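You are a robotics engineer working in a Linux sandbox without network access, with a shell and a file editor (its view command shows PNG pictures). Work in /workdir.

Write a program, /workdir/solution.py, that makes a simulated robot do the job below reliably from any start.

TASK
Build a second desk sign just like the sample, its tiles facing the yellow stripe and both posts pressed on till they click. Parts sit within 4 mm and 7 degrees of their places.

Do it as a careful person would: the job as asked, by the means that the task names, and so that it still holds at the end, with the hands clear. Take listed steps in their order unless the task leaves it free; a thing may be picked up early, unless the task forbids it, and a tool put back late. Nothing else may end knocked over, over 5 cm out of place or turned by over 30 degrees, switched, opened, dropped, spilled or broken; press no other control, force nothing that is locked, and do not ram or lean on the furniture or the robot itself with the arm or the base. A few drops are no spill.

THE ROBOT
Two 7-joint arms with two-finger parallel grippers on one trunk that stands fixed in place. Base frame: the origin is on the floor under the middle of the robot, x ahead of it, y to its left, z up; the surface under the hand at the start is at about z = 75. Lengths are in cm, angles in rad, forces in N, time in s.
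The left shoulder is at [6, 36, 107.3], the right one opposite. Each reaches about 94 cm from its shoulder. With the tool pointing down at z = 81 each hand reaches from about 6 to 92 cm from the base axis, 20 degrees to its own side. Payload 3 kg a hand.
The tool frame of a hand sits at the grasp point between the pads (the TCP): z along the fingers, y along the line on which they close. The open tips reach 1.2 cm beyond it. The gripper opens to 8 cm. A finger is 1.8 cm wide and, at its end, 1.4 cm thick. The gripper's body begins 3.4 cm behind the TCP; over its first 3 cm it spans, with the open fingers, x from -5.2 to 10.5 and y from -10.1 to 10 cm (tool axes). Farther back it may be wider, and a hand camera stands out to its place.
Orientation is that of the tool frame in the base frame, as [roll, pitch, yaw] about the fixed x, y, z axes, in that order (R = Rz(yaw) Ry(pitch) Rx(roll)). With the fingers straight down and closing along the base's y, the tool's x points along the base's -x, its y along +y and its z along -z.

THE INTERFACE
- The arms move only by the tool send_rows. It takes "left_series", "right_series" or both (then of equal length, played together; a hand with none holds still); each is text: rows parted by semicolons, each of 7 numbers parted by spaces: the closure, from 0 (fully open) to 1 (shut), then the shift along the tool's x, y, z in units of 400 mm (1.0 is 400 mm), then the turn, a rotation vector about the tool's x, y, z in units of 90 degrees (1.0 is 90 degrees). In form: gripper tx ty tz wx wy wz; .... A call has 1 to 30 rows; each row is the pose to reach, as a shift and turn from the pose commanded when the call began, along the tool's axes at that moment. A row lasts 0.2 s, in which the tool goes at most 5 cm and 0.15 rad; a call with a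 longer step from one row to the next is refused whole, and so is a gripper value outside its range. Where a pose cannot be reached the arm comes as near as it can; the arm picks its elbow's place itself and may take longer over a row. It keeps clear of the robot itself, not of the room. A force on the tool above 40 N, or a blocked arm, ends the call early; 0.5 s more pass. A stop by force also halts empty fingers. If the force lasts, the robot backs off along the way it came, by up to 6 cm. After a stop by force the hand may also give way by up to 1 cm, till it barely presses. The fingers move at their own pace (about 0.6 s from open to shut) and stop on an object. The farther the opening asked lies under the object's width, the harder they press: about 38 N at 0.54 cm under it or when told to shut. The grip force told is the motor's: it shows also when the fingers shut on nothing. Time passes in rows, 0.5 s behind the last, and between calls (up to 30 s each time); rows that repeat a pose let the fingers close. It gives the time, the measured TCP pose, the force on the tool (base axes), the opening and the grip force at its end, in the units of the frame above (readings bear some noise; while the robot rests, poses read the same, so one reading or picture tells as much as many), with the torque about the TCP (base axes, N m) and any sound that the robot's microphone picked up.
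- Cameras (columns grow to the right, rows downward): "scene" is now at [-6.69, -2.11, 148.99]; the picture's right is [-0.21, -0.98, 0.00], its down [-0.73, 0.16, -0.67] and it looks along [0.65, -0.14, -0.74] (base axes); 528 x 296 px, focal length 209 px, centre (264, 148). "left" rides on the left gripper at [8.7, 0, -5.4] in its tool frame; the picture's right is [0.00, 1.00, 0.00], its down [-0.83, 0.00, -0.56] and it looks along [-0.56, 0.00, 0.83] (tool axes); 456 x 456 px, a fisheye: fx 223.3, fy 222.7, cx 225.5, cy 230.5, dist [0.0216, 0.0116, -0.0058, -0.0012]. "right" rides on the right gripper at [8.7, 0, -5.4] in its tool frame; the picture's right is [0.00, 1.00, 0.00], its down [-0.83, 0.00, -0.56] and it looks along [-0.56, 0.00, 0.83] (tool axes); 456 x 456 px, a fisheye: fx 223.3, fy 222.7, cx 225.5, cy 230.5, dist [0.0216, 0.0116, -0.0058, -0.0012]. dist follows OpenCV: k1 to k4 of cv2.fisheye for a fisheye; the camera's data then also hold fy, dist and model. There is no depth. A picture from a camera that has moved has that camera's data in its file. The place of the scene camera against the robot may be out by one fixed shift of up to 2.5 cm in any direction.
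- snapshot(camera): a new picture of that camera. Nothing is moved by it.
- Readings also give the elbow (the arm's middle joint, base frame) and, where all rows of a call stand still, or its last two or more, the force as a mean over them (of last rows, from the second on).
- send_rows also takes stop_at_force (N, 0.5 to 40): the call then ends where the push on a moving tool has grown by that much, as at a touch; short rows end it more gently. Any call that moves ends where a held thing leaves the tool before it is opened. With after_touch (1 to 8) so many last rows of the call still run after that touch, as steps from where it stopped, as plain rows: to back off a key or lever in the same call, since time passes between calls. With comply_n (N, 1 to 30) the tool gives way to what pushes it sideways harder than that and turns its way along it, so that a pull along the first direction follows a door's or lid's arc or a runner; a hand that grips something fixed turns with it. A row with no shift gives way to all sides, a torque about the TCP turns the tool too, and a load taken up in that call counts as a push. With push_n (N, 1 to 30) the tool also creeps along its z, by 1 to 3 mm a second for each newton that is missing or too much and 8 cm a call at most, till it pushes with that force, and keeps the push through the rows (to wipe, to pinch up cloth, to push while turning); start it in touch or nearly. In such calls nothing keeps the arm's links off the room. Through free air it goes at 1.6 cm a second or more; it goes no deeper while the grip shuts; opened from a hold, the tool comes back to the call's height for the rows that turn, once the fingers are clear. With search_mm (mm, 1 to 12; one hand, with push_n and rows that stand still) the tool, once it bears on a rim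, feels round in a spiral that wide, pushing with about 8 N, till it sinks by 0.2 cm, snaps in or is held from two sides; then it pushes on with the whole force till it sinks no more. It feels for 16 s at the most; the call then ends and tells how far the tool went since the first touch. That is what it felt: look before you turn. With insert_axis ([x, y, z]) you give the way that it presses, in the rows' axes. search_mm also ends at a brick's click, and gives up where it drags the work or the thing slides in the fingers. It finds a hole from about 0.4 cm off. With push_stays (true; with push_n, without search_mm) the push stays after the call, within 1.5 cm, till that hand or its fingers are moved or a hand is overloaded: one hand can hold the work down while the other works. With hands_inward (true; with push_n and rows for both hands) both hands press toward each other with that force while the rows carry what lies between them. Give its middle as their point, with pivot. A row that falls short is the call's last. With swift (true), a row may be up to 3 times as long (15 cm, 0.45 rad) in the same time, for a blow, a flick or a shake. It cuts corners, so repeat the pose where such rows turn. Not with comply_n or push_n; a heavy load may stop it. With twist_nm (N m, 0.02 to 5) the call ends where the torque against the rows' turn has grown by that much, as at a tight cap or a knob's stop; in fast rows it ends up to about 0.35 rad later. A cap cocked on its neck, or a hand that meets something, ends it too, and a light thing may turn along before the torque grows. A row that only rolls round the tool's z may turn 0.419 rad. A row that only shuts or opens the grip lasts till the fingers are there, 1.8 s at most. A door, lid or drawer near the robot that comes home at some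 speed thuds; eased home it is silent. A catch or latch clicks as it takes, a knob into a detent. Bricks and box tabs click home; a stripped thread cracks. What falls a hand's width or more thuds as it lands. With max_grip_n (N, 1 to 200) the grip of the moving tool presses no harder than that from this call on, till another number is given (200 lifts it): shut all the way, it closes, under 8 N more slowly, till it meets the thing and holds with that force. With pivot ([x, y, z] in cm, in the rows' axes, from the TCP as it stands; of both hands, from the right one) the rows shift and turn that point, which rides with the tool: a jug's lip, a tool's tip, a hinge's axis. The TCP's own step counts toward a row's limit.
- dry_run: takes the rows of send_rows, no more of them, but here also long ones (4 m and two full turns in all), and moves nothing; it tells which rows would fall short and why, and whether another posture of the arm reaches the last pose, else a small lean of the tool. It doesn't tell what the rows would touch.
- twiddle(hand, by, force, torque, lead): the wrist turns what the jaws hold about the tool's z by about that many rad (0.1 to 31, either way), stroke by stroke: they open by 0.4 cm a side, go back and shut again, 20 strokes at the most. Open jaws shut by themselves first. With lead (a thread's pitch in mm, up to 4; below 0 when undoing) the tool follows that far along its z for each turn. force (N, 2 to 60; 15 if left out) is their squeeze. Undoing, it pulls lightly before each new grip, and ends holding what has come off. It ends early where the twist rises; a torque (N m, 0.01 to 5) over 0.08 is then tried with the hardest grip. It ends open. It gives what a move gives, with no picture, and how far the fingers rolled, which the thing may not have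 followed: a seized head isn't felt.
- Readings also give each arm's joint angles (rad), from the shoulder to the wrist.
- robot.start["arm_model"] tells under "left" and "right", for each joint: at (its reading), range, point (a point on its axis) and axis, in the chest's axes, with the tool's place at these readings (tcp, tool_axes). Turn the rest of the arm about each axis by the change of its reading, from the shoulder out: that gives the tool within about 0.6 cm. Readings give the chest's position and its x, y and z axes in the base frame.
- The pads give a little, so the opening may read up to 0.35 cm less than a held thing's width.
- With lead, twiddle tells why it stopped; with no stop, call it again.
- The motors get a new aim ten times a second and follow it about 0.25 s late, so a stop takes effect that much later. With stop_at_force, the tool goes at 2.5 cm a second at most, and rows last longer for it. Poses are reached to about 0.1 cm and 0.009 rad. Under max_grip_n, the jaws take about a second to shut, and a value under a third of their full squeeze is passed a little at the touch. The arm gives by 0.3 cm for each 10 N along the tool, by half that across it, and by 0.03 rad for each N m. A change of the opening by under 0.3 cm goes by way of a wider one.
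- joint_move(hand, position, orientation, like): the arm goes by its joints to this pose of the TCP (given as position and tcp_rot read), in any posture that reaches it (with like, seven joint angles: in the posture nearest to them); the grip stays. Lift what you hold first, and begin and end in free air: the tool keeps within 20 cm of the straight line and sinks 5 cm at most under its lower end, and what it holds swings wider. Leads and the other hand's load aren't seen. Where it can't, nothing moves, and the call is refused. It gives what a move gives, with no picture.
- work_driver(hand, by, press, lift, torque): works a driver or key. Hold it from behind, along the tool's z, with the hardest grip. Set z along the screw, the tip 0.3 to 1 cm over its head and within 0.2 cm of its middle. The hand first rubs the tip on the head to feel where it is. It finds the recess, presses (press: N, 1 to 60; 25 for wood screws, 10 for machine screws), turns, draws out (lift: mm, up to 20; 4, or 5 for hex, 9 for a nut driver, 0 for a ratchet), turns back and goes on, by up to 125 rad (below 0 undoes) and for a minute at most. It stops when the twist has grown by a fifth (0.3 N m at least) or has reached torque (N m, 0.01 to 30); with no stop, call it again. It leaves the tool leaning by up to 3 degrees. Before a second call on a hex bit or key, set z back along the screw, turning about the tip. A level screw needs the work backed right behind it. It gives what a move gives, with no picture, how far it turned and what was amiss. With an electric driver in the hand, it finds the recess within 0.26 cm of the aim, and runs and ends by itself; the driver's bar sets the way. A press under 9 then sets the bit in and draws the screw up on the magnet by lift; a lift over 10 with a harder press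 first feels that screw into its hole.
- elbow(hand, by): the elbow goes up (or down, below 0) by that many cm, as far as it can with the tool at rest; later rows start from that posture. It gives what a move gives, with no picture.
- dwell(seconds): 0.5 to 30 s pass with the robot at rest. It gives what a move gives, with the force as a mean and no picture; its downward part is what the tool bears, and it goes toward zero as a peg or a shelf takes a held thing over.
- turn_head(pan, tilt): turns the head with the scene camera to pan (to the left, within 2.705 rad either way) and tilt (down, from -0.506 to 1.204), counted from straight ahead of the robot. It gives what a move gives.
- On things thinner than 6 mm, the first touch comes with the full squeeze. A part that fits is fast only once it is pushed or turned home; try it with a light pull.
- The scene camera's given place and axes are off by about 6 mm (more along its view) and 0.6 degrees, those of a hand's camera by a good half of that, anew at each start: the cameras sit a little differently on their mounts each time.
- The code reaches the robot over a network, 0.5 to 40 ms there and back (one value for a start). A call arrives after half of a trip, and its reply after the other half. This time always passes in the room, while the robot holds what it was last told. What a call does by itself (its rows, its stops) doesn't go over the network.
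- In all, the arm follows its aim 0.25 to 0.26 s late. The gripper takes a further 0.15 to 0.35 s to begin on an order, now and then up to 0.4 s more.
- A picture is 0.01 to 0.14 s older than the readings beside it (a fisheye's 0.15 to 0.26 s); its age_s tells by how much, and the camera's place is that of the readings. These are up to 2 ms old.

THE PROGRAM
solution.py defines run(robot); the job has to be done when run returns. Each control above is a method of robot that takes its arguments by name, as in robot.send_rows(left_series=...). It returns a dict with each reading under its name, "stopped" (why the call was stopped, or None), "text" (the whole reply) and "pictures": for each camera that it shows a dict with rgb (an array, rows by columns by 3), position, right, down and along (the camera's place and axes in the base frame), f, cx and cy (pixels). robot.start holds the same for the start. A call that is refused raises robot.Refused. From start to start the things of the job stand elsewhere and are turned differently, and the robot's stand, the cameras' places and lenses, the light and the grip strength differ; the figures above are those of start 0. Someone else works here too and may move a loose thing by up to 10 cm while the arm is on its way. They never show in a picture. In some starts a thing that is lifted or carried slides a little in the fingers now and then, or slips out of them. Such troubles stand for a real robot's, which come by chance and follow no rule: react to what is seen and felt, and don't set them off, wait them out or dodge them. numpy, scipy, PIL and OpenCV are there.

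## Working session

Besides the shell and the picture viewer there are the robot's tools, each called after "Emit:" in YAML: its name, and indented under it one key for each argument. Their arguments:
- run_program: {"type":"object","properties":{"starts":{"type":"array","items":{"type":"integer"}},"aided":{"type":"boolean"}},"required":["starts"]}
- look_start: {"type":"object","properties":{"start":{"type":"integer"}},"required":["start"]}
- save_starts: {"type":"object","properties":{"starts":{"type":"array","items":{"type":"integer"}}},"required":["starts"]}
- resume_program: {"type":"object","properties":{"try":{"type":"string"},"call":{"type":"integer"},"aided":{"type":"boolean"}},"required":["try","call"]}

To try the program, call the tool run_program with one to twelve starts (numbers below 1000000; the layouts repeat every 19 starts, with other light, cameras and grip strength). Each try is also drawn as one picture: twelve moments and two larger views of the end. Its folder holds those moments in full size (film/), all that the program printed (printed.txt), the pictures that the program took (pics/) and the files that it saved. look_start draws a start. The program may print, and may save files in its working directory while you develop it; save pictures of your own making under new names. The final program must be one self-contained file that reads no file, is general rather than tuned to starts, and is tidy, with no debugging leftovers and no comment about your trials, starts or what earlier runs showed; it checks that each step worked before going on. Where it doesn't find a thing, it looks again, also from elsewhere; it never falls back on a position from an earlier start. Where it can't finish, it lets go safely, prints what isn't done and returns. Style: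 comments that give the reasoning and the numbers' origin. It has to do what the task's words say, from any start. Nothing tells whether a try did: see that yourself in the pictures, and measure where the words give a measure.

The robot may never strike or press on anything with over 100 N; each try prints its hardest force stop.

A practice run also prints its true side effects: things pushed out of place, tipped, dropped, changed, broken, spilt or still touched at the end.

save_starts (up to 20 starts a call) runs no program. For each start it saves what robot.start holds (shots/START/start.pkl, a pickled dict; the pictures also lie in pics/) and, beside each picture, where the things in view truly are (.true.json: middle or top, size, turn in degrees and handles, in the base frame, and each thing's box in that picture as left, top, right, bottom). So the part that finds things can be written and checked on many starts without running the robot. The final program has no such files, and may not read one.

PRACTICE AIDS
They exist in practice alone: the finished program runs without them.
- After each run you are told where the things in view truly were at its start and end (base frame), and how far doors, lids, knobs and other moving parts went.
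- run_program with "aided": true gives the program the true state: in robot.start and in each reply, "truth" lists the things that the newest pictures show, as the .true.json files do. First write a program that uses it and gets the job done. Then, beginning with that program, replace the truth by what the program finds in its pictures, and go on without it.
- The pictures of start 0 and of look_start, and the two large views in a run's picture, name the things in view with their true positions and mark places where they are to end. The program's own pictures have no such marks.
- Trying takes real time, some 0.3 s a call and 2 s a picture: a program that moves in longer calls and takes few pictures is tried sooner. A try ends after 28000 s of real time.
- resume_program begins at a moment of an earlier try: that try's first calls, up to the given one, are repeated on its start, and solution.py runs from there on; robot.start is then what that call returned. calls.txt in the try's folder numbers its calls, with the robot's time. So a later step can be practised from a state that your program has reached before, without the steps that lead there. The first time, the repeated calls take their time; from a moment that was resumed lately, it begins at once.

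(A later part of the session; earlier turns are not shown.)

Emit:
run_program:
  starts: [169,170,172,173,178,179,181,182,185,186,193,195]
  aided: false

```text
start 169: the program ran to its end; ended at 662 s after 451 calls; force stops 0; side effects: none; picture: runs/025_start169/film.png
truly, at the start (base frame, cm): sign foot middle [69.8, -4.5, 76.5], turned -127.0 degrees; number eight tile middle [68.3, 29.6, 79.0], turned -104.0 degrees; number two tile middle [65.2, 16.7, 79.0], turned -104.0 degrees; arrow tile middle [76.5, 27.6, 79.0], turned -104.0 degrees; number four tile middle [74.9, 21.2, 79.0], turned -104.0 degrees; top rail middle [65.2, -42.4, 76.5], turned -42.0 degrees; sign post middle [56.2, -24.1, 77.7], turned -87.0 degrees; sign post middle [60.3, -21.9, 75.8], turned 7.0 degrees; number three tile middle [66.8, 23.2, 79.0], turned -104.0 degrees; number six tile middle [73.4, 14.8, 79.0], turned -104.0 degrees; tile holder middle [70.8, 22.2, 76.1], turned -104.0 degrees; post holder middle [66.9, -30.3, 76.0], turned -89.0 degrees; front right aerial middle [97.0, 35.3, 82.0], turned to -16.2 degrees (shut 0.0, open -75.0)
truly, at the end (base frame, cm): sign foot middle [69.8, -4.5, 76.5], turned -127.0 degrees; number eight tile middle [68.5, -6.2, 78.8], turned -127.0 degrees; number two tile middle [73.8, 0.9, 78.8], turned -127.0 degrees; arrow tile middle [65.8, -9.8, 78.8], turned -127.0 degrees; number four tile middle [71.2, -2.7, 78.8], turned -127.0 degrees; top rail middle [69.9, -4.5, 81.6], turned 53.0 degrees; sign post middle [63.9, -12.4, 79.8], turned -123.0 degrees; sign post middle [75.7, 3.4, 79.8], turned -81.0 degrees; post holder middle [66.9, -30.3, 76.0], turned -89.0 degrees; stapler arm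 middle [63.1, -75.1, 79.1], turned to -0.0 degrees (shut 0.0, open 9.0); number three tile middle [66.8, 23.2, 79.0], turned -104.0 degrees; stapler middle [63.0, -75.0, 76.6], turned -20.0 degrees; tile holder middle [70.8, 22.2, 76.1], turned -104.0 degrees; highlighter middle [79.0, -75.0, 75.9], turned -10.0 degrees; sample sign middle [93.1, -35.0, 80.2], turned -69.0 degrees; front right aerial middle [97.0, 35.3, 82.0], turned to -16.2 degrees (shut 0.0, open -75.0)
truly, parts that move: front right aerial turns from 0 (shut) to -75 (open) degrees: -16.2 at the start, -16.2 to -16.2 on the way, -16.2 at the end; stapler arm turns from 0 (shut) to 9 (open) degrees: -0 at the start, -0 to -0 on the way, -0 at the end; router power button slides from 0 (shut) to 2 (open) mm: -0 at the start, -0 to -0 on the way, -0 at the end; tape end slides from 0 (shut) to 90 (open) mm: 0 at the start, 0 to 0 on the way, 0 at the end; cable flap turns from 0 (shut) to 100 (open) degrees: 27 at the start, 27 to 27 on the way, 27 at the end; right aerial turns from 0 (shut) to -75 (open) degrees: -5.1 at the start, -5.1 to -5.1 on the way, -5.1 at the end
The sign is built.

start 170: the program ran to its end; ended at 728 s after 479 calls; force stops 0; side effects: none; picture: runs/025_start170/film.png
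truly, at the start (base frame, cm): sign foot middle [69.8, -4.4, 76.5], turned 76.0 degrees; number eight tile middle [63.2, 28.0, 79.0], turned -86.0 degrees; number two tile middle [64.2, 14.8, 79.0], turned -86.0 degrees; arrow tile middle [71.6, 28.6, 79.0], turned -86.0 degrees; number four tile middle [72.1, 22.0, 79.0], turned -86.0 degrees; top rail middle [65.5, -41.1, 75.8], turned 6.0 degrees; sign post middle [56.4, -2.1, 77.7], turned 87.0 degrees; sign post middle [69.5, -23.6, 78.9], turned -20.0 degrees; number three tile middle [63.7, 21.4, 79.0], turned -86.0 degrees; tile holder middle [67.9, 21.7, 76.1], turned -86.0 degrees; number six tile middle [72.6, 15.4, 79.0], turned -86.0 degrees; post holder middle [60.5, -27.3, 76.0], turned -93.0 degrees; clear tape roll middle [85.1, -17.2, 75.6], turned -90.0 degrees; front right aerial middle [92.0, 35.3, 82.0], turned to -16.2 degrees (shut 0.0, open -75.0); sample sign middle [83.6, -41.5, 80.2], turned -99.0 degrees; empty tape core middle [87.2, -1.7, 78.7], turned 100.0 degrees
truly, at the end (base frame, cm): sign foot middle [69.8, -4.4, 76.5], turned 76.0 degrees; number eight tile middle [70.3, -2.4, 78.8], turned 76.0 degrees; number two tile middle [68.2, -11.0, 78.8], turned 76.0 degrees; arrow tile middle [71.4, 1.8, 78.8], turned 76.0 degrees; number four tile middle [69.2, -6.7, 78.8], turned 76.0 degrees; top rail middle [69.9, -4.5, 81.6], turned 76.0 degrees; sign post middle [72.2, 5.1, 79.8], turned 72.0 degrees; sign post middle [67.4, -14.0, 79.8], turned -38.0 degrees; sample sign middle [83.6, -41.5, 80.2], turned -99.0 degrees; stapler arm middle [58.1, -75.1, 79.1], turned to -0.0 degrees (shut 0.0, open 9.0); post holder middle [60.5, -27.3, 76.0], turned -93.0 degrees;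 front right aerial middle [92.0, 35.3, 82.0], turned to -16.2 degrees (shut 0.0, open -75.0); network plug middle [92.6, 42.9, 77.9], turned -99.0 degrees; stapler middle [58.0, -75.0, 76.6], turned -20.0 degrees; highlighter middle [74.0, -75.0, 75.9], turned -10.0 degrees; tile holder middle [67.9, 21.7, 76.1], turned -86.0 degrees
truly, parts that move: front right aerial turns from 0 (shut) to -75 (open) degrees: -16.2 at the start, -16.2 to -16.2 on the way, -16.2 at the end; stapler arm turns from 0 (shut) to 9 (open) degrees: -0 at the start, -0 to -0 on the way, -0 at the end; right aerial turns from 0 (shut) to -75 (open) degrees: -5.1 at the start, -5.1 to -5.1 on the way, -5.1 at the end; router power button slides from 0 (shut) to 2 (open) mm: -0 at the start, -0 to -0 on the way, -0 at the end; tape end slides from 0 (shut) to 90 (open) mm: 0 at the start, 0 to 0 on the way, 0 at the end; front left aerial turns from 0 (shut) to 75 (open) degrees: 63.7 at the start, 63.7 to 63.7 on the way, 63.7 at the end; pairing button slides from 0 (shut) to 2 (open) mm: -0 at the start, -0 to -0 on the way, -0 at the end; wi-fi button slides from 0 (shut) to 2 (open) mm: -0 at the start, -0 to -0 on the way, -0 at the end
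Looking again: the tile has slid in the fingers.
The sign is built.

start 172: the program ran to its end; ended at 919 s after 581 calls; force stops 0; side effects: none; picture: runs/025_start172/film.png
truly, at the start (base frame, cm): sign foot middle [62.6, 8.3, 76.5], turned -161.0 degrees; number eight tile middle [67.2, 36.2, 79.0], turned -88.0 degrees; number two tile middle [67.6, 23.0, 79.0], turned -88.0 degrees; arrow tile middle [75.6, 36.5, 79.0], turned -88.0 degrees; number four tile middle [75.8, 29.9, 79.0], turned -88.0 degrees; top rail middle [82.5, -21.0, 76.1], turned -85.0 degrees; sign post middle [84.1, 5.0, 77.7], turned -26.0 degrees; sign post middle [71.5, -3.6, 77.7], turned -95.0 degrees; number three tile middle [67.4, 29.6, 79.0], turned -88.0 degrees; tile holder middle [71.6, 29.7, 76.1], turned -88.0 degrees; number six tile middle [76.0, 23.3, 79.0], turned -88.0 degrees; stapler arm middle [63.1, -65.1, 79.1], turned to -0.0 degrees (shut 0.0, open 9.0); stapler middle [63.0, -65.0, 76.6], turned -20.0 degrees; pen middle [73.0, -75.0, 75.5], turned -65.0 degrees
truly, at the end (base frame, cm): sign foot middle [72.6, 7.5, 76.5], turned -133.0 degrees; number eight tile middle [71.2, 5.9, 78.8], turned -133.0 degrees; number two tile middle [77.1, 12.4, 78.8], turned -133.0 degrees; arrow tile middle [68.1, 2.6, 78.8], turned -133.0 degrees; number four tile middle [74.1, 9.1, 78.8], turned -133.0 degrees; top rail middle [72.6, 7.6, 81.6], turned 48.0 degrees; sign post middle [79.3, 14.8, 79.8], turned -39.0 degrees; sign post middle [66.0, 0.2, 79.8], turned -162.0 degrees; stapler arm middle [63.1, -65.1, 79.1], turned to -0.0 degrees (shut 0.0, open 9.0); stapler middle [63.0, -65.0, 76.6], turned -20.0 degrees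; number three tile middle [67.4, 29.6, 79.0], turned -88.0 degrees; highlighter middle [79.0, -65.0, 75.9], turned -10.0 degrees; tile holder middle [71.5, 29.7, 76.1], turned -88.0 degrees; number six tile middle [75.9, 23.3, 79.0], turned -88.0 degrees; pen middle [73.0, -75.0, 75.5], turned -65.0 degrees; front right aerial middle [97.0, 45.3, 82.0], turned to -16.2 degrees (shut 0.0, open -75.0)
truly, parts that move: stapler arm turns from 0 (shut) to 9 (open) degrees: -0 at the start, -0 to -0 on the way, -0 at the end; front right aerial turns from 0 (shut) to -75 (open) degrees: -16.2 at the start, -16.2 to -16.2 on the way, -16.2 at the end; tape end slides from 0 (shut) to 90 (open) mm: 0 at the start, 0 to 0 on the way, 0 at the end; right aerial turns from 0 (shut) to -75 (open) degrees: -5.1 at the start, -5.1 to -5.1 on the way, -5.1 at the end
Looking again: the fingers did not close on the foot as they should.
Looking again: the post has slid in the fingers.
The sign is built.

start 173: the program ran to its end; ended at 752 s after 507 calls; force stops 0; side effects: none; picture: runs/025_start173/film.png
truly, at the start (base frame, cm): sign foot middle [57.9, -3.5, 76.5], turned -63.0 degrees; number eight tile middle [64.1, 26.1, 79.0], turned -83.0 degrees; number two tile middle [65.7, 13.0, 79.0], turned -83.0 degrees; arrow tile middle [72.4, 27.1, 79.0], turned -83.0 degrees; number four tile middle [73.2, 20.6, 79.0], turned -83.0 degrees; top rail middle [71.7, -40.3, 76.6], turned 116.0 degrees; sign post middle [61.8, -22.0, 75.8], turned -175.0 degrees; sign post middle [68.6, -21.9, 77.7], turned -125.0 degrees; number three tile middle [64.9, 19.6, 79.0], turned -83.0 degrees; post holder middle [67.7, -30.4, 76.0], turned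 -90.0 degrees; tile holder middle [69.1, 20.1, 76.1], turned -83.0 degrees; number six tile middle [74.1, 14.0, 79.0], turned -83.0 degrees
truly, at the end (base frame, cm): sign foot middle [72.4, -5.1, 76.5], turned -93.0 degrees; number eight tile middle [72.3, -7.2, 78.8], turned -93.0 degrees; number two tile middle [72.8, 1.6, 78.8], turned -93.0 degrees; arrow tile middle [72.1, -11.7, 78.8], turned -93.0 degrees; number four tile middle [72.6, -2.8, 78.8], turned -93.0 degrees; top rail middle [72.4, -5.0, 81.6], turned -93.0 degrees; sign post middle [71.9, -14.9, 79.8], turned 153.0 degrees; sign post middle [73.0, 4.8, 79.8], turned -132.0 degrees; post holder middle [67.7, -30.4, 76.0], turned -90.0 degrees; stapler arm middle [63.1, -75.0, 79.1], turned to -0.0 degrees (shut 0.0, open 9.0); stapler middle [63.0, -75.0, 76.6], turned -20.0 degrees; sample sign middle [90.4, -34.8, 80.2], turned -85.0 degrees; number three tile middle [64.9, 19.6, 79.0], turned -83.0 degrees; highlighter middle [79.0, -75.0, 75.9], turned -10.0 degrees; tile holder middle [69.1, 20.1, 76.1], turned -83.0 degrees; front right aerial middle [97.0, 35.3, 82.0], turned to -16.2 degrees (shut 0.0, open -75.0)
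truly, parts that move: front right aerial turns from 0 (shut) to -75 (open) degrees: -16.2 at the start, -16.2 to -16.2 on the way, -16.2 at the end; stapler arm turns from 0 (shut) to 9 (open) degrees: -0 at the start, -0 to -0 on the way, -0 at the end; router power button slides from 0 (shut) to 2 (open) mm: -0 at the start, -0 to -0 on the way, -0 at the end; tape end slides from 0 (shut) to 90 (open) mm: 0 at the start, 0 to 0 on the way, 0 at the end; cable flap turns from 0 (shut) to 100 (open) degrees: 27 at the start, 27 to 27 on the way, 27 at the end; right aerial turns from 0 (shut) to -75 (open) degrees: -5.1 at the start, -5.1 to -5.1 on the way, -5.1 at the end
The sign is built.

start 178: the program ran to its end; ended at 1392 s after 831 calls; force stops 0; side effects: none; picture: runs/025_start178/film.png
truly, at the start (base frame, cm): sign foot middle [71.8, -0.3, 76.5], turned 87.0 degrees; number eight tile middle [68.6, 38.1, 79.0], turned -89.0 degrees; number two tile middle [68.9, 24.9, 79.0], turned -89.0 degrees; arrow tile middle [77.0, 38.3, 79.0], turned -89.0 degrees; number four tile middle [77.2, 31.7, 79.0], turned -89.0 degrees; top rail middle [81.9, -13.6, 76.1], turned 92.0 degrees; sign post middle [62.0, -2.1, 77.7], turned -27.0 degrees; sign post middle [69.2, -30.2, 77.7], turned 151.0 degrees; post holder middle [68.5, -20.0, 76.0], turned -90.0 degrees; sample sign middle [91.1, -24.9, 80.2], turned -81.0 degrees; clear tape roll middle [90.1, -7.2, 75.6], turned -90.0 degrees; empty tape core middle [92.2, 8.3, 78.7], turned 100.0 degrees
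truly, at the end (base frame, cm): sign foot middle [71.7, -0.4, 76.5], turned 87.0 degrees; number eight tile middle [71.8, 1.8, 78.8], turned 87.0 degrees; number two tile middle [71.3, -7.0, 78.8], turned 87.0 degrees; arrow tile middle [72.0, 6.3, 78.8], turned 87.0 degrees; number four tile middle [71.6, -2.6, 78.8], turned 87.0 degrees; top rail middle [71.7, -0.3, 81.6], turned 87.0 degrees; sign post middle [71.2, -10.2, 79.8], turned -47.0 degrees; sign post middle [72.2, 9.4, 79.8], turned -146.0 degrees; stapler arm middle [63.1, -65.1, 79.1], turned to -0.0 degrees (shut 0.0, open 9.0); number three tile middle [68.8, 31.5, 79.0], turned -89.0 degrees; stapler middle [63.0, -65.0, 76.6], turned -20.0 degrees; tile holder middle [73.0, 31.6, 76.1], turned -89.0 degrees; highlighter middle [79.0, -65.0, 75.9], turned -10.0 degrees; number six tile middle [77.3, 25.1, 79.0], turned -89.0 degrees; pen middle [73.0, -75.0, 75.5], turned -65.0 degrees; front right aerial middle [97.0, 45.3, 82.0], turned to -16.2 degrees (shut 0.0, open -75.0)
truly, parts that move: front right aerial turns from 0 (shut) to -75 (open) degrees: -16.2 at the start, -16.2 to -16.2 on the way, -16.2 at the end; stapler arm turns from 0 (shut) to 9 (open) degrees: -0 at the start, -0 to -0 on the way, -0 at the end; tape end slides from 0 (shut) to 90 (open) mm: 0 at the start, 0 to 0 on the way, 0 at the end; right aerial turns from 0 (shut) to -75 (open) degrees: -5.1 at the start, -5.1 to -5.1 on the way, -5.1 at the end; pairing button slides from 0 (shut) to 2 (open) mm: -0 at the start, -0 to -0 on the way, -0 at the end; wi-fi button slides from 0 (shut) to 2 (open) mm: -0 at the start, -0 to -0 on the way, -0 at the end
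Looking again: the rail slipped out of the right hand.
Looking again: the tile slipped out of the left hand.
Looking again: the tile has slid in the fingers.
Looking again: the fingers met something on their way down.
The sign is built.

start 179: the program ran to its end; ended at 1230 s after 775 calls; force stops 0; side effects: none; picture: runs/025_start179/film.png
truly, at the start (base frame, cm): sign foot middle [78.9, -8.3, 76.5], turned -50.0 degrees; number eight tile middle [74.9, 30.5, 79.0], turned -89.0 degrees; number two tile middle [75.0, 17.3, 79.0], turned -89.0 degrees; arrow tile middle [83.3, 30.6, 79.0], turned -89.0 degrees; number four tile middle [83.3, 24.0, 79.0], turned -89.0 degrees; top rail middle [74.3, -21.3, 76.1], turned 5.0 degrees; sign post middle [59.6, -14.2, 77.7], turned -60.0 degrees; sign post middle [61.7, -0.5, 77.7], turned -91.0 degrees; number three tile middle [74.9, 23.9, 79.0], turned -89.0 degrees; post holder middle [72.0, -30.2, 76.0], turned -87.0 degrees; tile holder middle [79.1, 23.9, 76.1], turned -89.0 degrees; number six tile middle [83.4, 17.4, 79.0], turned -89.0 degrees
truly, at the end (base frame, cm): sign foot middle [75.7, -0.6, 76.5], turned -47.0 degrees; number eight tile middle [77.2, -2.2, 78.8], turned -47.0 degrees; number two tile middle [71.1, 4.3, 78.8], turned -47.0 degrees; arrow tile middle [80.3, -5.5, 78.8], turned -47.0 degrees; number four tile middle [74.1, 1.1, 78.8], turned -47.0 degrees; top rail middle [75.6, -0.5, 81.6], turned 133.0 degrees; sign post middle [82.4, -7.8, 79.8], turned -41.0 degrees; sign post middle [68.9, 6.6, 79.8], turned -114.0 degrees; post holder middle [72.0, -30.2, 76.0], turned -87.0 degrees; stapler arm middle [68.1, -75.0, 79.1], turned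 to -0.0 degrees (shut 0.0, open 9.0); number three tile middle [74.9, 23.9, 79.0], turned -89.0 degrees; stapler middle [68.0, -75.0, 76.6], turned -20.0 degrees; tile holder middle [79.1, 23.9, 76.1], turned -89.0 degrees; highlighter middle [84.0, -75.0, 75.9], turned -10.0 degrees; sample sign middle [97.9, -33.7, 80.2], turned -69.0 degrees; number six tile middle [83.4, 17.4, 79.0], turned -89.0 degrees
truly, parts that move: front right aerial turns from 0 (shut) to -75 (open) degrees: -16.2 at the start, -16.2 to -16.2 on the way, -16.2 at the end; stapler arm turns from 0 (shut) to 9 (open) degrees: -0 at the start, -0 to -0 on the way, -0 at the end; tape end slides from 0 (shut) to 90 (open) mm: 0 at the start, 0 to 0 on the way, 0 at the end; right aerial turns from 0 (shut) to -75 (open) degrees: -5.1 at the start, -5.1 to -5.1 on the way, -5.1 at the end
Looking again: the fingers did not close on the foot as they should.
Looking again: the fingers met something on their way down.
Looking again: the tile has slid in the fingers.
Looking again: the tile has slid in the fingers.
Looking again: the tile has slid in the fingers.
The sign is built.

start 181: the program ran to its end; ended at 793 s after 517 calls; force stops 0; side effects: none; picture: runs/025_start181/film.png
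truly, at the start (base frame, cm): sign foot middle [79.6, 6.1, 76.5], turned -136.0 degrees; number eight tile middle [69.8, 38.7, 79.0], turned -79.0 degrees; number two tile middle [72.4, 25.7, 79.0], turned -79.0 degrees; arrow tile middle [78.0, 40.3, 79.0], turned -79.0 degrees; number four tile middle [79.3, 33.8, 79.0], turned -79.0 degrees; top rail middle [66.6, -13.6, 77.0], turned 166.0 degrees; sign post middle [72.0, -31.8, 77.7], turned 68.0 degrees; sign post middle [88.3, -12.9, 77.7], turned 24.0 degrees; post holder middle [71.7, -15.2, 76.0], turned -90.0 degrees; number three tile middle [71.1, 32.2, 79.0], turned -79.0 degrees; tile holder middle [75.2, 33.0, 76.1], turned -79.0 degrees; number six tile middle [80.6, 27.4, 79.0], turned -79.0 degrees
truly, at the end (base frame, cm): sign foot middle [79.6, 6.1, 76.5], turned -136.0 degrees; number eight tile middle [78.1, 4.7, 78.8], turned -136.0 degrees; number two tile middle [84.5, 10.8, 78.8], turned -136.0 degrees; arrow tile middle [74.8, 1.6, 78.8], turned -136.0 degrees; number four tile middle [81.3, 7.8, 78.8], turned -136.0 degrees; top rail middle [79.6, 6.2, 81.6], turned -137.0 degrees; sign post middle [72.5, -0.7, 79.8], turned 29.0 degrees; sign post middle [86.7, 12.9, 79.8], turned 0.0 degrees; stapler arm middle [68.1, -65.0, 79.1], turned to -0.0 degrees (shut 0.0, open 9.0); number three tile middle [71.1, 32.2, 79.0], turned -79.0 degrees; stapler middle [68.0, -65.0, 76.6], turned -20.0 degrees; tile holder middle [75.2, 33.0, 76.1], turned -79.0 degrees; highlighter middle [84.0, -65.0, 75.9], turned -10.0 degrees; number six tile middle [80.6, 27.4, 79.0], turned -79.0 degrees; pen middle [78.0, -75.0, 75.5], turned -65.0 degrees; front right aerial middle [102.0, 45.3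, 82.0], turned to -16.2 degrees (shut 0.0, open -75.0)
truly, parts that move: front right aerial turns from 0 (shut) to -75 (open) degrees: -16.2 at the start, -16.2 to -16.2 on the way, -16.2 at the end; stapler arm turns from 0 (shut) to 9 (open) degrees: -0 at the start, -0 to -0 on the way, -0 at the end; tape end slides from 0 (shut) to 90 (open) mm: 0 at the start, 0 to 0 on the way, 0 at the end; pairing button slides from 0 (shut) to 2 (open) mm: -0 at the start, -0 to -0 on the way, -0 at the end; right aerial turns from 0 (shut) to -75 (open) degrees: -5.1 at the start, -5.1 to -5.1 on the way, -5.1 at the end
Looking again: the fingers met something on their way down.
The sign is built.

start 182: the program ran to its end; ended at 775 s after 503 calls; force stops 0; side effects: none; picture: runs/025_start182/film.png
truly, at the start (base frame, cm): sign foot middle [56.8, -0.3, 76.5], turned 108.0 degrees; number eight tile middle [58.5, 31.1, 79.0], turned -86.0 degrees; number two tile middle [59.4, 17.9, 79.0], turned -86.0 degrees; arrow tile middle [66.8, 31.7, 79.0], turned -86.0 degrees; number four tile middle [67.3, 25.1, 79.0], turned -86.0 degrees; top rail middle [66.3, -11.7, 76.5], turned 91.0 degrees; sign post middle [70.8, -11.5, 77.7], turned -151.0 degrees; sign post middle [59.0, -16.6, 77.7], turned -127.0 degrees; post holder middle [58.5, -25.0, 76.0], turned -90.0 degrees; number three tile middle [58.9, 24.5, 79.0], turned -86.0 degrees; number six tile middle [67.7, 18.5, 79.0], turned -86.0 degrees; tile holder middle [63.1, 24.8, 76.1], turned -86.0 degrees; clear tape roll middle [80.1, -12.2, 75.6], turned -90.0 degrees; empty tape core middle [82.2, 3.3, 78.7], turned 100.0 degrees; tape dispenser middle [81.2,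 3.7, 77.6], turned -90.0 degrees; sample sign middle [79.7, -35.5, 80.2], turned -81.0 degrees
truly, at the end (base frame, cm): sign foot middle [56.8, -0.3, 76.5], turned 108.0 degrees; number eight tile middle [56.1, 1.7, 78.8], turned 108.0 degrees; number two tile middle [58.9, -6.7, 78.8], turned 108.0 degrees; arrow tile middle [54.7, 5.8, 78.8], turned 109.0 degrees; number four tile middle [57.5, -2.5, 78.8], turned 108.0 degrees; top rail middle [56.8, -0.3, 81.6], turned 109.0 degrees; sign post middle [53.7, 9.1, 79.8], turned -169.0 degrees; sign post middle [59.9, -9.6, 79.8], turned -142.0 degrees; front right aerial middle [87.0, 40.3, 82.0], turned to -16.2 degrees (shut 0.0, open -75.0); sample sign middle [79.7, -35.5, 80.2], turned -81.0 degrees; stapler arm middle [53.1, -70.1, 79.1], turned to -0.0 degrees (shut 0.0, open 9.0); highlighter middle [69.0, -70.0, 75.9], turned -10.0 degrees; stapler middle [53.0, -70.0, 76.6], turned -20.0 degrees; number three tile middle [58.9, 24.5, 79.0], turned -86.0 degrees; sticky note middle [94.0, 51.5, 81.4], turned -88.0 degrees; tile holder middle [63.1, 24.8, 76.1], turned -86.0 degrees
truly, parts that move: front right aerial turns from 0 (shut) to -75 (open) degrees: -16.2 at the start, -16.2 to -16.2 on the way, -16.2 at the end; stapler arm turns from 0 (shut) to 9 (open) degrees: -0 at the start, -0 to -0 on the way, -0 at the end; right aerial turns from 0 (shut) to -75 (open) degrees: -5.1 at the start, -5.1 to -5.1 on the way, -5.1 at the end; wi-fi button slides from 0 (shut) to 2 (open) mm: -0 at the start, -0 to -0 on the way, -0 at the end; tape end slides from 0 (shut) to 90 (open) mm: 0 at the start, 0 to 0 on the way, 0 at the end; pairing button slides from 0 (shut) to 2 (open) mm: -0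 at the start, -0 to -0 on the way, -0 at the end; router power button slides from 0 (shut) to 2 (open) mm: -0 at the start, -0 to -0 on the way, -0 at the end; cable flap turns from 0 (shut) to 100 (open) degrees: 27 at the start, 27 to 27 on the way, 27 at the end
Looking again: the rail has slid in the fingers.
The sign is built.

start 185: the program ran to its end; ended at 692 s after 459 calls; force stops 0; side effects: none; picture: runs/025_start185/film.png
truly, at the start (base frame, cm): sign foot middle [61.3, 1.2, 76.5], turned 160.0 degrees; number eight tile middle [58.3, 32.3, 79.0], turned -97.0 degrees; number two tile middle [56.7, 19.2, 79.0], turned -97.0 degrees; arrow tile middle [66.7, 31.3, 79.0], turned -97.0 degrees; number four tile middle [65.9, 24.8, 79.0], turned -97.0 degrees; top rail middle [67.5, -23.6, 76.1], turned 76.0 degrees; sign post middle [44.7, -10.2, 77.7], turned -54.0 degrees; sign post middle [53.2, -36.0, 77.7], turned -164.0 degrees; number three tile middle [57.5, 25.8, 79.0], turned -97.0 degrees; number six tile middle [65.1, 18.2, 79.0], turned -97.0 degrees; tile holder middle [61.7, 25.3, 76.1], turned -97.0 degrees; post holder middle [53.5, -22.7, 76.0], turned -91.0 degrees; sample sign middle [84.1, -28.8, 80.2], turned -83.0 degrees; clear tape roll middle [80.1, -12.2, 75.6], turned -90.0 degrees; empty tape core middle [82.2, 3.3, 78.7], turned 100.0 degrees; tape dispenser middle [81.2, 3.7, 77.6], turned -90.0 degrees
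truly, at the end (base frame, cm): sign foot middle [61.3, 1.1, 76.5], turned 161.0 degrees; number eight tile middle [59.3, 1.9, 78.8], turned 160.0 degrees; number two tile middle [67.7, -1.1, 78.8], turned 161.0 degrees; arrow tile middle [55.1, 3.3, 78.8], turned 160.0 degrees; number four tile middle [63.5, 0.4, 78.8], turned 161.0 degrees; top rail middle [61.4, 1.1, 81.6], turned 161.0 degrees; sign post middle [70.6, -2.1, 79.8], turned -90.0 degrees; sign post middle [52.1, 4.4, 79.8], turned 174.0 degrees; front right aerial middle [87.0, 40.3, 82.0], turned to -16.2 degrees (shut 0.0, open -75.0); stapler arm middle [53.1, -70.1, 79.1], turned to -0.0 degrees (shut 0.0, open 9.0); highlighter middle [69.0, -70.0, 75.9], turned -10.0 degrees; number three tile middle [57.5, 25.8, 79.0], turned -97.0 degrees; stapler middle [53.0, -70.0, 76.6], turned -20.0 degrees; tile holder middle [61.7, 25.3, 76.1], turned -97.0 degrees; sample sign middle [84.1, -28.8, 80.2], turned -83.0 degrees; right aerial middle [95.8, 36.2, 82.4], turned to -5.1 degrees (shut 0.0, open -75.0)
truly, parts that move: front right aerial turns from 0 (shut) to -75 (open) degrees: -16.2 at the start, -16.2 to -16.2 on the way, -16.2 at the end; stapler arm turns from 0 (shut) to 9 (open) degrees: -0 at the start, -0 to -0 on the way, -0 at the end; right aerial turns from 0 (shut) to -75 (open) degrees: -5.1 at the start, -5.1 to -5.1 on the way, -5.1 at the end; wi-fi button slides from 0 (shut) to 2 (open) mm: -0 at the start, -0 to -0 on the way, -0 at the end; router power button slides from 0 (shut) to 2 (open) mm: -0 at the start, -0 to -0 on the way, -0 at the end; tape end slides from 0 (shut) to 90 (open) mm: 0 at the start, 0 to 0 on the way, 0 at the end; cable flap turns from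 0 (shut) to 100 (open) degrees: 27 at the start, 27 to 27 on the way, 27 at the end; pairing button slides from 0 (shut) to 2 (open) mm: -0 at the start, -0 to -0 on the way, -0 at the end
The sign is built.

start 186: the program ran to its end; ended at 788 s after 484 calls; force stops 0; side effects: none; picture: runs/025_start186/film.png
truly, at the start (base frame, cm): sign foot middle [57.5, -10.9, 76.5], turned 86.0 degrees; number eight tile middle [49.5, 29.5, 79.0], turned -85.0 degrees; number two tile middle [50.8, 16.4, 79.0], turned -85.0 degrees; arrow tile middle [57.9, 30.3, 79.0], turned -85.0 degrees; number four tile middle [58.5, 23.7, 79.0], turned -85.0 degrees; top rail middle [66.7, -11.2, 75.8], turned 79.0 degrees; sign post middle [45.7, -14.8, 77.7], turned 166.0 degrees; sign post middle [39.9, 1.9, 77.7], turned 137.0 degrees; number six tile middle [59.1, 17.2, 79.0], turned -85.0 degrees; number three tile middle [50.1, 22.9, 79.0], turned -85.0 degrees; tile holder middle [54.3, 23.3, 76.1], turned -85.0 degrees; post holder middle [53.5, -30.0, 76.0], turned -90.0 degrees; front right aerial middle [82.0, 35.3, 82.0], turned to -16.2 degrees (shut 0.0, open -75.0); clear tape roll middle [75.1, -17.2, 75.6], turned -90.0 degrees; tape spindle middle [77.2, -1.3, 78.7], turned 90.0 degrees; empty tape core middle [77.2, -1.7, 78.7], turned 100.0 degrees
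truly, at the end (base frame, cm): sign foot middle [57.5, -10.9, 76.5], turned 86.0 degrees; number eight tile middle [57.6, -8.8, 78.8], turned 86.0 degrees; number two tile middle [56.9, -17.6, 78.8], turned 85.0 degrees; arrow tile middle [58.0, -4.4, 78.8], turned 86.0 degrees; number four tile middle [57.3, -13.2, 78.8], turned 85.0 degrees; top rail middle [57.4, -11.0, 81.6], turned 85.0 degrees; sign post middle [56.7, -20.7, 79.8], turned 160.0 degrees; sign post middle [58.2, -1.1, 79.8], turned 99.0 degrees; sample sign middle [76.4, -32.9, 80.2], turned -81.0 degrees; post holder middle [53.5, -30.0, 76.0], turned -90.0 degrees; highlighter middle [64.0, -75.0, 75.9], turned -10.0 degrees; right aerial middle [90.8, 31.2, 82.4], turned to -5.1 degrees (shut 0.0, open -75.0); stapler arm middle [48.1, -75.1, 79.1], turned to -0.0 degrees (shut 0.0, open 9.0); wireless router middle [94.2, 43.6, 78.2], turned -99.0 degrees; stapler middle [48.0, -75.0, 76.6], turned -20.0 degrees; clear tape roll middle [75.1, -17.2, 75.6], turned -90.0 degrees
truly, parts that move: front right aerial turns from 0 (shut) to -75 (open) degrees: -16.2 at the start, -16.2 to -16.2 on the way, -16.2 at the end; front left aerial turns from 0 (shut) to 75 (open) degrees: 63.7 at the start, 63.7 to 63.7 on the way, 63.7 at the end; left aerial turns from 0 (shut) to -75 (open) degrees: -11.8 at the start, -11.8 to -11.8 on the way, -11.8 at the end; right aerial turns from 0 (shut) to -75 (open) degrees: -5.1 at the start, -5.1 to -5.1 on the way, -5.1 at the end; rear right aerial turns from 0 (shut) to 75 (open) degrees: 8.5 at the start, 8.5 to 8.5 on the way, 8.5 at the end; tape end slides from 0 (shut) to 90 (open) mm: 0 at the start, 0 to 0 on the way, 0 at the end; router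 power button slides from 0 (shut) to 2 (open) mm: -0 at the start, -0 to -0 on the way, -0 at the end; wi-fi button slides from 0 (shut) to 2 (open) mm: -0 at the start, -0 to -0 on the way, -0 at the end
Looking again: the rail slipped out of the right hand.
The sign is built.

start 193: the program ran to its end; ended at 629 s after 436 calls; force stops 0; side effects: none; picture: runs/025_start193/film.png
truly, at the start (base frame, cm): sign foot middle [65.5, -5.7, 76.5], turned -94.0 degrees; number eight tile middle [53.3, 29.3, 79.0], turned -91.0 degrees; number two tile middle [53.0, 16.1, 79.0], turned -91.0 degrees; arrow tile middle [61.7, 29.2, 79.0], turned -91.0 degrees; number four tile middle [61.5, 22.6, 79.0], turned -91.0 degrees; top rail middle [42.3, -6.4, 75.8], turned 81.0 degrees; sign post middle [51.3, 2.8, 77.7], turned 59.0 degrees; sign post middle [58.4, -37.3, 77.7], turned 135.0 degrees; clear tape roll middle [75.1, -17.2, 75.6], turned -90.0 degrees; number three tile middle [53.1, 22.7, 79.0], turned -91.0 degrees; post holder middle [51.6, -26.5, 76.0], turned -91.0 degrees; sample sign middle [74.2, -38.7, 80.2], turned -79.0 degrees; empty tape core middle [77.2, -1.7, 78.7], turned 100.0 degrees; tape spindle middle [77.2, -1.3, 78.7], turned 90.0 degrees; tape dispenser middle [76.2, -1.3, 77.6], turned -90.0 degrees; tile holder middle [57.3, 22.7, 76.1], turned -91.0 degrees
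truly, at the end (base frame, cm): sign foot middle [65.4, -5.6, 76.5], turned -94.0 degrees; number eight tile middle [65.3, -7.7, 78.8], turned -94.0 degrees; number two tile middle [65.9, 1.1, 78.8], turned -94.0 degrees; arrow tile middle [64.9, -12.3, 78.8], turned -94.0 degrees; number four tile middle [65.6, -3.3, 78.8], turned -94.0 degrees; top rail middle [65.4, -5.7, 81.6], turned 86.0 degrees; sign post middle [66.2, 4.2, 79.8], turned 24.0 degrees; sign post middle [64.7, -15.4, 79.8], turned 126.0 degrees; sample sign middle [74.2, -38.7, 80.2], turned -79.0 degrees; front right aerial middle [82.0, 35.3, 82.0], turned to -16.2 degrees (shut 0.0, open -75.0); sticky note middle [89.0, 46.5, 81.4], turned -88.0 degrees; front left aerial middle [88.2, 60.4, 79.9], turned to 63.7 degrees (shut 0.0, open 75.0); left aerial middle [95.4, 53.6, 83.5], turned to -11.8 degrees (shut 0.0, open -75.0); highlighter middle [64.0, -75.0, 75.9], turned -10.0 degrees; right aerial middle [90.8, 31.2, 82.4], turned to -5.1 degrees (shut 0.0, open -75.0); number three tile middle [53.2, 22.8, 79.0], turned -91.0 degrees
truly, parts that move: front right aerial turns from 0 (shut) to -75 (open) degrees: -16.2 at the start, -16.2 to -16.2 on the way, -16.2 at the end; front left aerial turns from 0 (shut) to 75 (open) degrees: 63.7 at the start, 63.7 to 63.7 on the way, 63.7 at the end; left aerial turns from 0 (shut) to -75 (open) degrees: -11.8 at the start, -11.8 to -11.8 on the way, -11.8 at the end; right aerial turns from 0 (shut) to -75 (open) degrees: -5.1 at the start, -5.1 to -5.1 on the way, -5.1 at the end; router power button slides from 0 (shut) to 2 (open) mm: -0 at the start, -0 to -0 on the way, -0 at the end; wi-fi button slides from 0 (shut) to 2 (open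) mm: -0 at the start, -0 to -0 on the way, -0 at the end; tape end slides from 0 (shut) to 90 (open) mm: 0 at the start, 0 to 0 on the way, 0 at the end; stapler arm turns from 0 (shut) to 9 (open) degrees: -0 at the start, -0 to -0 on the way, -0 at the end
The sign is built.

start 195: the program ran to its end; ended at 626 s after 419 calls; force stops 0; side effects: none; picture: runs/025_start195/film.png
truly, at the start (base frame, cm): sign foot middle [59.6, 4.9, 76.5], turned -101.0 degrees; number eight tile middle [56.0, 44.4, 79.0], turned -94.0 degrees; number two tile middle [55.2, 31.2, 79.0], turned -94.0 degrees; arrow tile middle [64.4, 43.9, 79.0], turned -94.0 degrees; number four tile middle [64.0, 37.3, 79.0], turned -94.0 degrees; top rail middle [55.8, -24.9, 76.6], turned 54.0 degrees; sign post middle [65.5, -11.2, 78.9], turned 161.0 degrees; sign post middle [51.5, 17.7, 77.7], turned 176.0 degrees; number three tile middle [55.6, 37.8, 79.0], turned -94.0 degrees; number six tile middle [63.6, 30.7, 79.0], turned -94.0 degrees; tile holder middle [59.8, 37.6, 76.1], turned -94.0 degrees; front right aerial middle [87.0, 50.3, 82.0], turned to -16.2 degrees (shut 0.0, open -75.0); post holder middle [59.5, -14.6, 76.0], turned -90.0 degrees; network plug middle [87.6, 57.9, 77.9], turned -99.0 degrees; tape spindle middle [82.2, 13.7, 78.7], turned 90.0 degrees; right aerial middle [95.8, 46.2, 82.4], turned to -5.1 degrees (shut 0.0, open -75.0)
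truly, at the end (base frame, cm): sign foot middle [59.6, 4.9, 76.5], turned -101.0 degrees; number eight tile middle [59.2, 2.9, 78.8], turned -102.0 degrees; number two tile middle [60.9, 11.5, 78.8], turned -102.0 degrees; arrow tile middle [58.3, -1.4, 78.8], turned -102.0 degrees; number four tile middle [60.0, 7.2, 78.8], turned -102.0 degrees; top rail middle [59.6, 5.0, 81.6], turned 79.0 degrees; sign post middle [57.6, -4.7, 79.8], turned 151.0 degrees; sign post middle [61.6, 14.6, 79.8], turned 163.0 degrees; stapler arm middle [53.1, -60.1, 79.1], turned to -0.0 degrees (shut 0.0, open 9.0); number three tile middle [55.6, 37.8, 79.0], turned -93.0 degrees; highlighter middle [69.0, -60.0, 75.9], turned -10.0 degrees; front right aerial middle [87.0, 50.3, 82.0], turned to -16.2 degrees (shut 0.0, open -75.0); tile holder middle [59.8, 37.6, 76.1], turned -93.0 degrees; stapler middle [53.0, -60.0, 76.6], turned -20.0 degrees; number six tile middle [63.6, 30.7, 79.0], turned -93.0 degrees; pen middle [63.0, -70.0, 75.5], turned -65.0 degrees
truly, parts that move: front right aerial turns from 0 (shut) to -75 (open) degrees: -16.2 at the start, -16.2 to -16.2 on the way, -16.2 at the end; right aerial turns from 0 (shut) to -75 (open) degrees: -5.1 at the start, -5.1 to -5.1 on the way, -5.1 at the end; stapler arm turns from 0 (shut) to 9 (open) degrees: -0 at the start, -0 to -0 on the way, -0 at the end; tape end slides from 0 (shut) to 90 (open) mm: 0 at the start, 0 to 0 on the way, 0 at the end; wi-fi button slides from 0 (shut) to 2 (open) mm: -0 at the start, -0 to -0 on the way, -0 at the end; router power button slides from 0 (shut) to 2 (open) mm: -0 at the start, -0 to -0 on the way, -0 at the end
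The sign is built.
```

```bash
cd /workdir; ls runs/025_start173 runs/025_start173/film; for d in runs/025_*; do echo "== $d"; cat $d/printed.txt; done
cat > /tmp/chk.py <<'E'
import numpy as np
# foot(x,y,yaw), tiles 2,4,8,arrow (x,y,z,yaw), rail, posts: copied from the run's reply
D={
169:((69.8,-4.5,-127),[(73.8,.9,78.8,-127),(71.2,-2.7,78.8,-127),(68.5,-6.2,78.8,-127),(65.8,-9.8,78.8,-127)],(69.9,-4.5,81.6,53),[(63.9,-12.4,79.8),(75.7,3.4,79.8)]),
170:((69.8,-4.4,76),[(68.2,-11,78.8,76),(69.2,-6.7,78.8,76),(70.3,-2.4,78.8,76),(71.4,1.8,78.8,76)],(69.9,-4.5,81.6,76),[(72.2,5.1,79.8),(67.4,-14,79.8)]),
172:((72.6,7.5,-133),[(77.1,12.4,78.8,-133),(74.1,9.1,78.8,-133),(71.2,5.9,78.8,-133),(68.1,2.6,78.8,-133)],(72.6,7.6,81.6,48),[(79.3,14.8,79.8),(66,.2,79.8)]),
173:((72.4,-5.1,-93),[(72.8,1.6,78.8,-93),(72.6,-2.8,78.8,-93),(72.3,-7.2,78.8,-93),(72.1,-11.7,78.8,-93)],(72.4,-5,81.6,-93),[(71.9,-14.9,79.8),(73,4.8,79.8)]),
178:((71.7,-.4,87),[(71.3,-7,78.8,87),(71.6,-2.6,78.8,87),(71.8,1.8,78.8,87),(72,6.3,78.8,87)],(71.7,-.3,81.6,87),[(71.2,-10.2,79.8),(72.2,9.4,79.8)]),
179:((75.7,-.6,-47),[(71.1,4.3,78.8,-47),(74.1,1.1,78.8,-47),(77.2,-2.2,78.8,-47),(80.3,-5.5,78.8,-47)],(75.6,-.5,81.6,133),[(82.4,-7.8,79.8),(68.9,6.6,79.8)]),
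181:((79.6,6.1,-136),[(84.5,10.8,78.8,-136),(81.3,7.8,78.8,-136),(78.1,4.7,78.8,-136),(74.8,1.6,78.8,-136)],(79.6,6.2,81.6,-137),[(72.5,-.7,79.8),(86.7,12.9,79.8)]),
182:((56.8,-.3,108),[(58.9,-6.7,78.8,108),(57.5,-2.5,78.8,108),(56.1,1.7,78.8,108),(54.7,5.8,78.8,109)],(56.8,-.3,81.6,109),[(53.7,9.1,79.8),(59.9,-9.6,79.8)]),
185:((61.3,1.1,161),[(67.7,-1.1,78.8,161),(63.5,.4,78.8,161),(59.3,1.9,78.8,160),(55.1,3.3,78.8,160)],(61.4,1.1,81.6,161),[(70.6,-2.1,79.8),(52.1,4.4,79.8)]),
186:((57.5,-10.9,86),[(56.9,-17.6,78.8,85),(57.3,-13.2,78.8,85),(57.6,-8.8,78.8,86),(58,-4.4,78.8,86)],(57.4,-11,81.6,85),[(56.7,-20.7,79.8),(58.2,-1.1,79.8)]),
193:((65.4,-5.6,-94),[(65.9,1.1,78.8,-94),(65.6,-3.3,78.8,-94),(65.3,-7.7,78.8,-94),(64.9,-12.3,78.8,-94)],(65.4,-5.7,81.6,86),[(66.2,4.2,79.8),(64.7,-15.4,79.8)]),
195:((59.6,4.9,-101),[(60.9,11.5,78.8,-102),(60,7.2,78.8,-102),(59.2,2.9,78.8,-102),(58.3,-1.4,78.8,-102)],(59.6,5,81.6,79),[(57.6,-4.7,79.8),(61.6,14.6,79.8)]),
}
for k,(f,T,r,P) in D.items():
    a=np.radians(f[2]);R=np.array([[np.cos(a),np.sin(a)],[-np.sin(a),np.cos(a)]])
    L=lambda p:R@(np.array(p[:2])-f[:2])
    t=np.array([L(p) for p in T]); e=np.hypot(t[:,0]-np.array([-6.6,-2.2,2.2,6.6]),t[:,1])
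    p=np.array([L(q) for q in P]); ep=np.hypot(np.abs(p[:,0])-9.85,p[:,1])
    print(k,'tile x',t[:,0].round(2),'max err mm: tile %.1f post %.1f rail %.1f'%(10*e.max(),10*ep.max(),10*np.hypot(*L(r))),'deg',max(abs(q[3]-f[2]) for q in T),abs((r[3]-f[2]+90)%180-90))
E
python /tmp/chk.py
```

```text
runs/025_start173:
calls.txt
film
film.png
pics
printed.txt
solution.py

runs/025_start173/film:
00_0s.png
01_29s.png
02_64s.png
03_118s.png
04_153s.png
05_190s.png
06_255s.png
07_323s.png
08_400s.png
09_495s.png
10_642s.png
11_752s.png
== runs/025_start169
The sign is built.
== runs/025_start170
Looking again: the tile has slid in the fingers.
The sign is built.
== runs/025_start172
Looking again: the fingers did not close on the foot as they should.
Looking again: the post has slid in the fingers.
The sign is built.
== runs/025_start173
The sign is built.
== runs/025_start178
Looking again: the rail slipped out of the right hand.
Looking again: the tile slipped out of the left hand.
Looking again: the tile has slid in the fingers.
Looking again: the fingers met something on their way down.
The sign is built.
== runs/025_start179
Looking again: the fingers did not close on the foot as they should.
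Looking again: the fingers met something on their way down.
Looking again: the tile has slid in the fingers.
Looking again: the tile has slid in the fingers.
Looking again: the tile has slid in the fingers.
The sign is built.
== runs/025_start181
Looking again: the fingers met something on their way down.
The sign is built.
== runs/025_start182
Looking again: the rail has slid in the fingers.
The sign is built.
== runs/025_start185
The sign is built.
== runs/025_start186
Looking again: the rail slipped out of the right hand.
The sign is built.
== runs/025_start193
The sign is built.
== runs/025_start195
The sign is built.
169 tile x [-6.72 -2.28  2.14  6.64] max err mm: tile 1.3 post 0.4 rail 1.0 deg 0 0
170 tile x [-6.79 -2.38  2.06  6.4 ] max err mm: tile 2.0 post 0.6 rail 1.4 deg 0 0
172 tile x [-6.65 -2.19  2.12  6.65] max err mm: tile 1.0 post 1.5 rail 1.0 deg 0 1
173 tile x [-6.71 -2.31  2.1   6.61] max err mm: tile 1.3 post 1.1 rail 1.0 deg 0 0
178 tile x [-6.61 -2.2   2.2   6.71] max err mm: tile 1.2 post 0.4 rail 1.0 deg 0 0
179 tile x [-6.72 -2.33  2.19  6.72] max err mm: tile 1.3 post 0.8 rail 1.4 deg 0 0
181 tile x [-6.79 -2.4   2.05  6.58] max err mm: tile 2.1 post 0.4 rail 1.0 deg 0 1
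182 tile x [-6.74 -2.31  2.12  6.45] max err mm: tile 1.9 post 0.9 rail 0.0 deg 1 1
185 tile x [-6.77 -2.31  2.15  6.58] max err mm: tile 1.7 post 1.5 rail 1.0 deg 1 0
186 tile x [-6.73 -2.31  2.1   6.52] max err mm: tile 1.8 post 1.2 rail 1.4 deg 1 1
193 tile x [-6.72 -2.31  2.1   6.72] max err mm: tile 1.2 post 1.2 rail 1.0 deg 0 0
195 tile x [-6.73 -2.33  2.04  6.43] max err mm: tile 1.8 post 1.4 rail 1.0 deg 1 0
```

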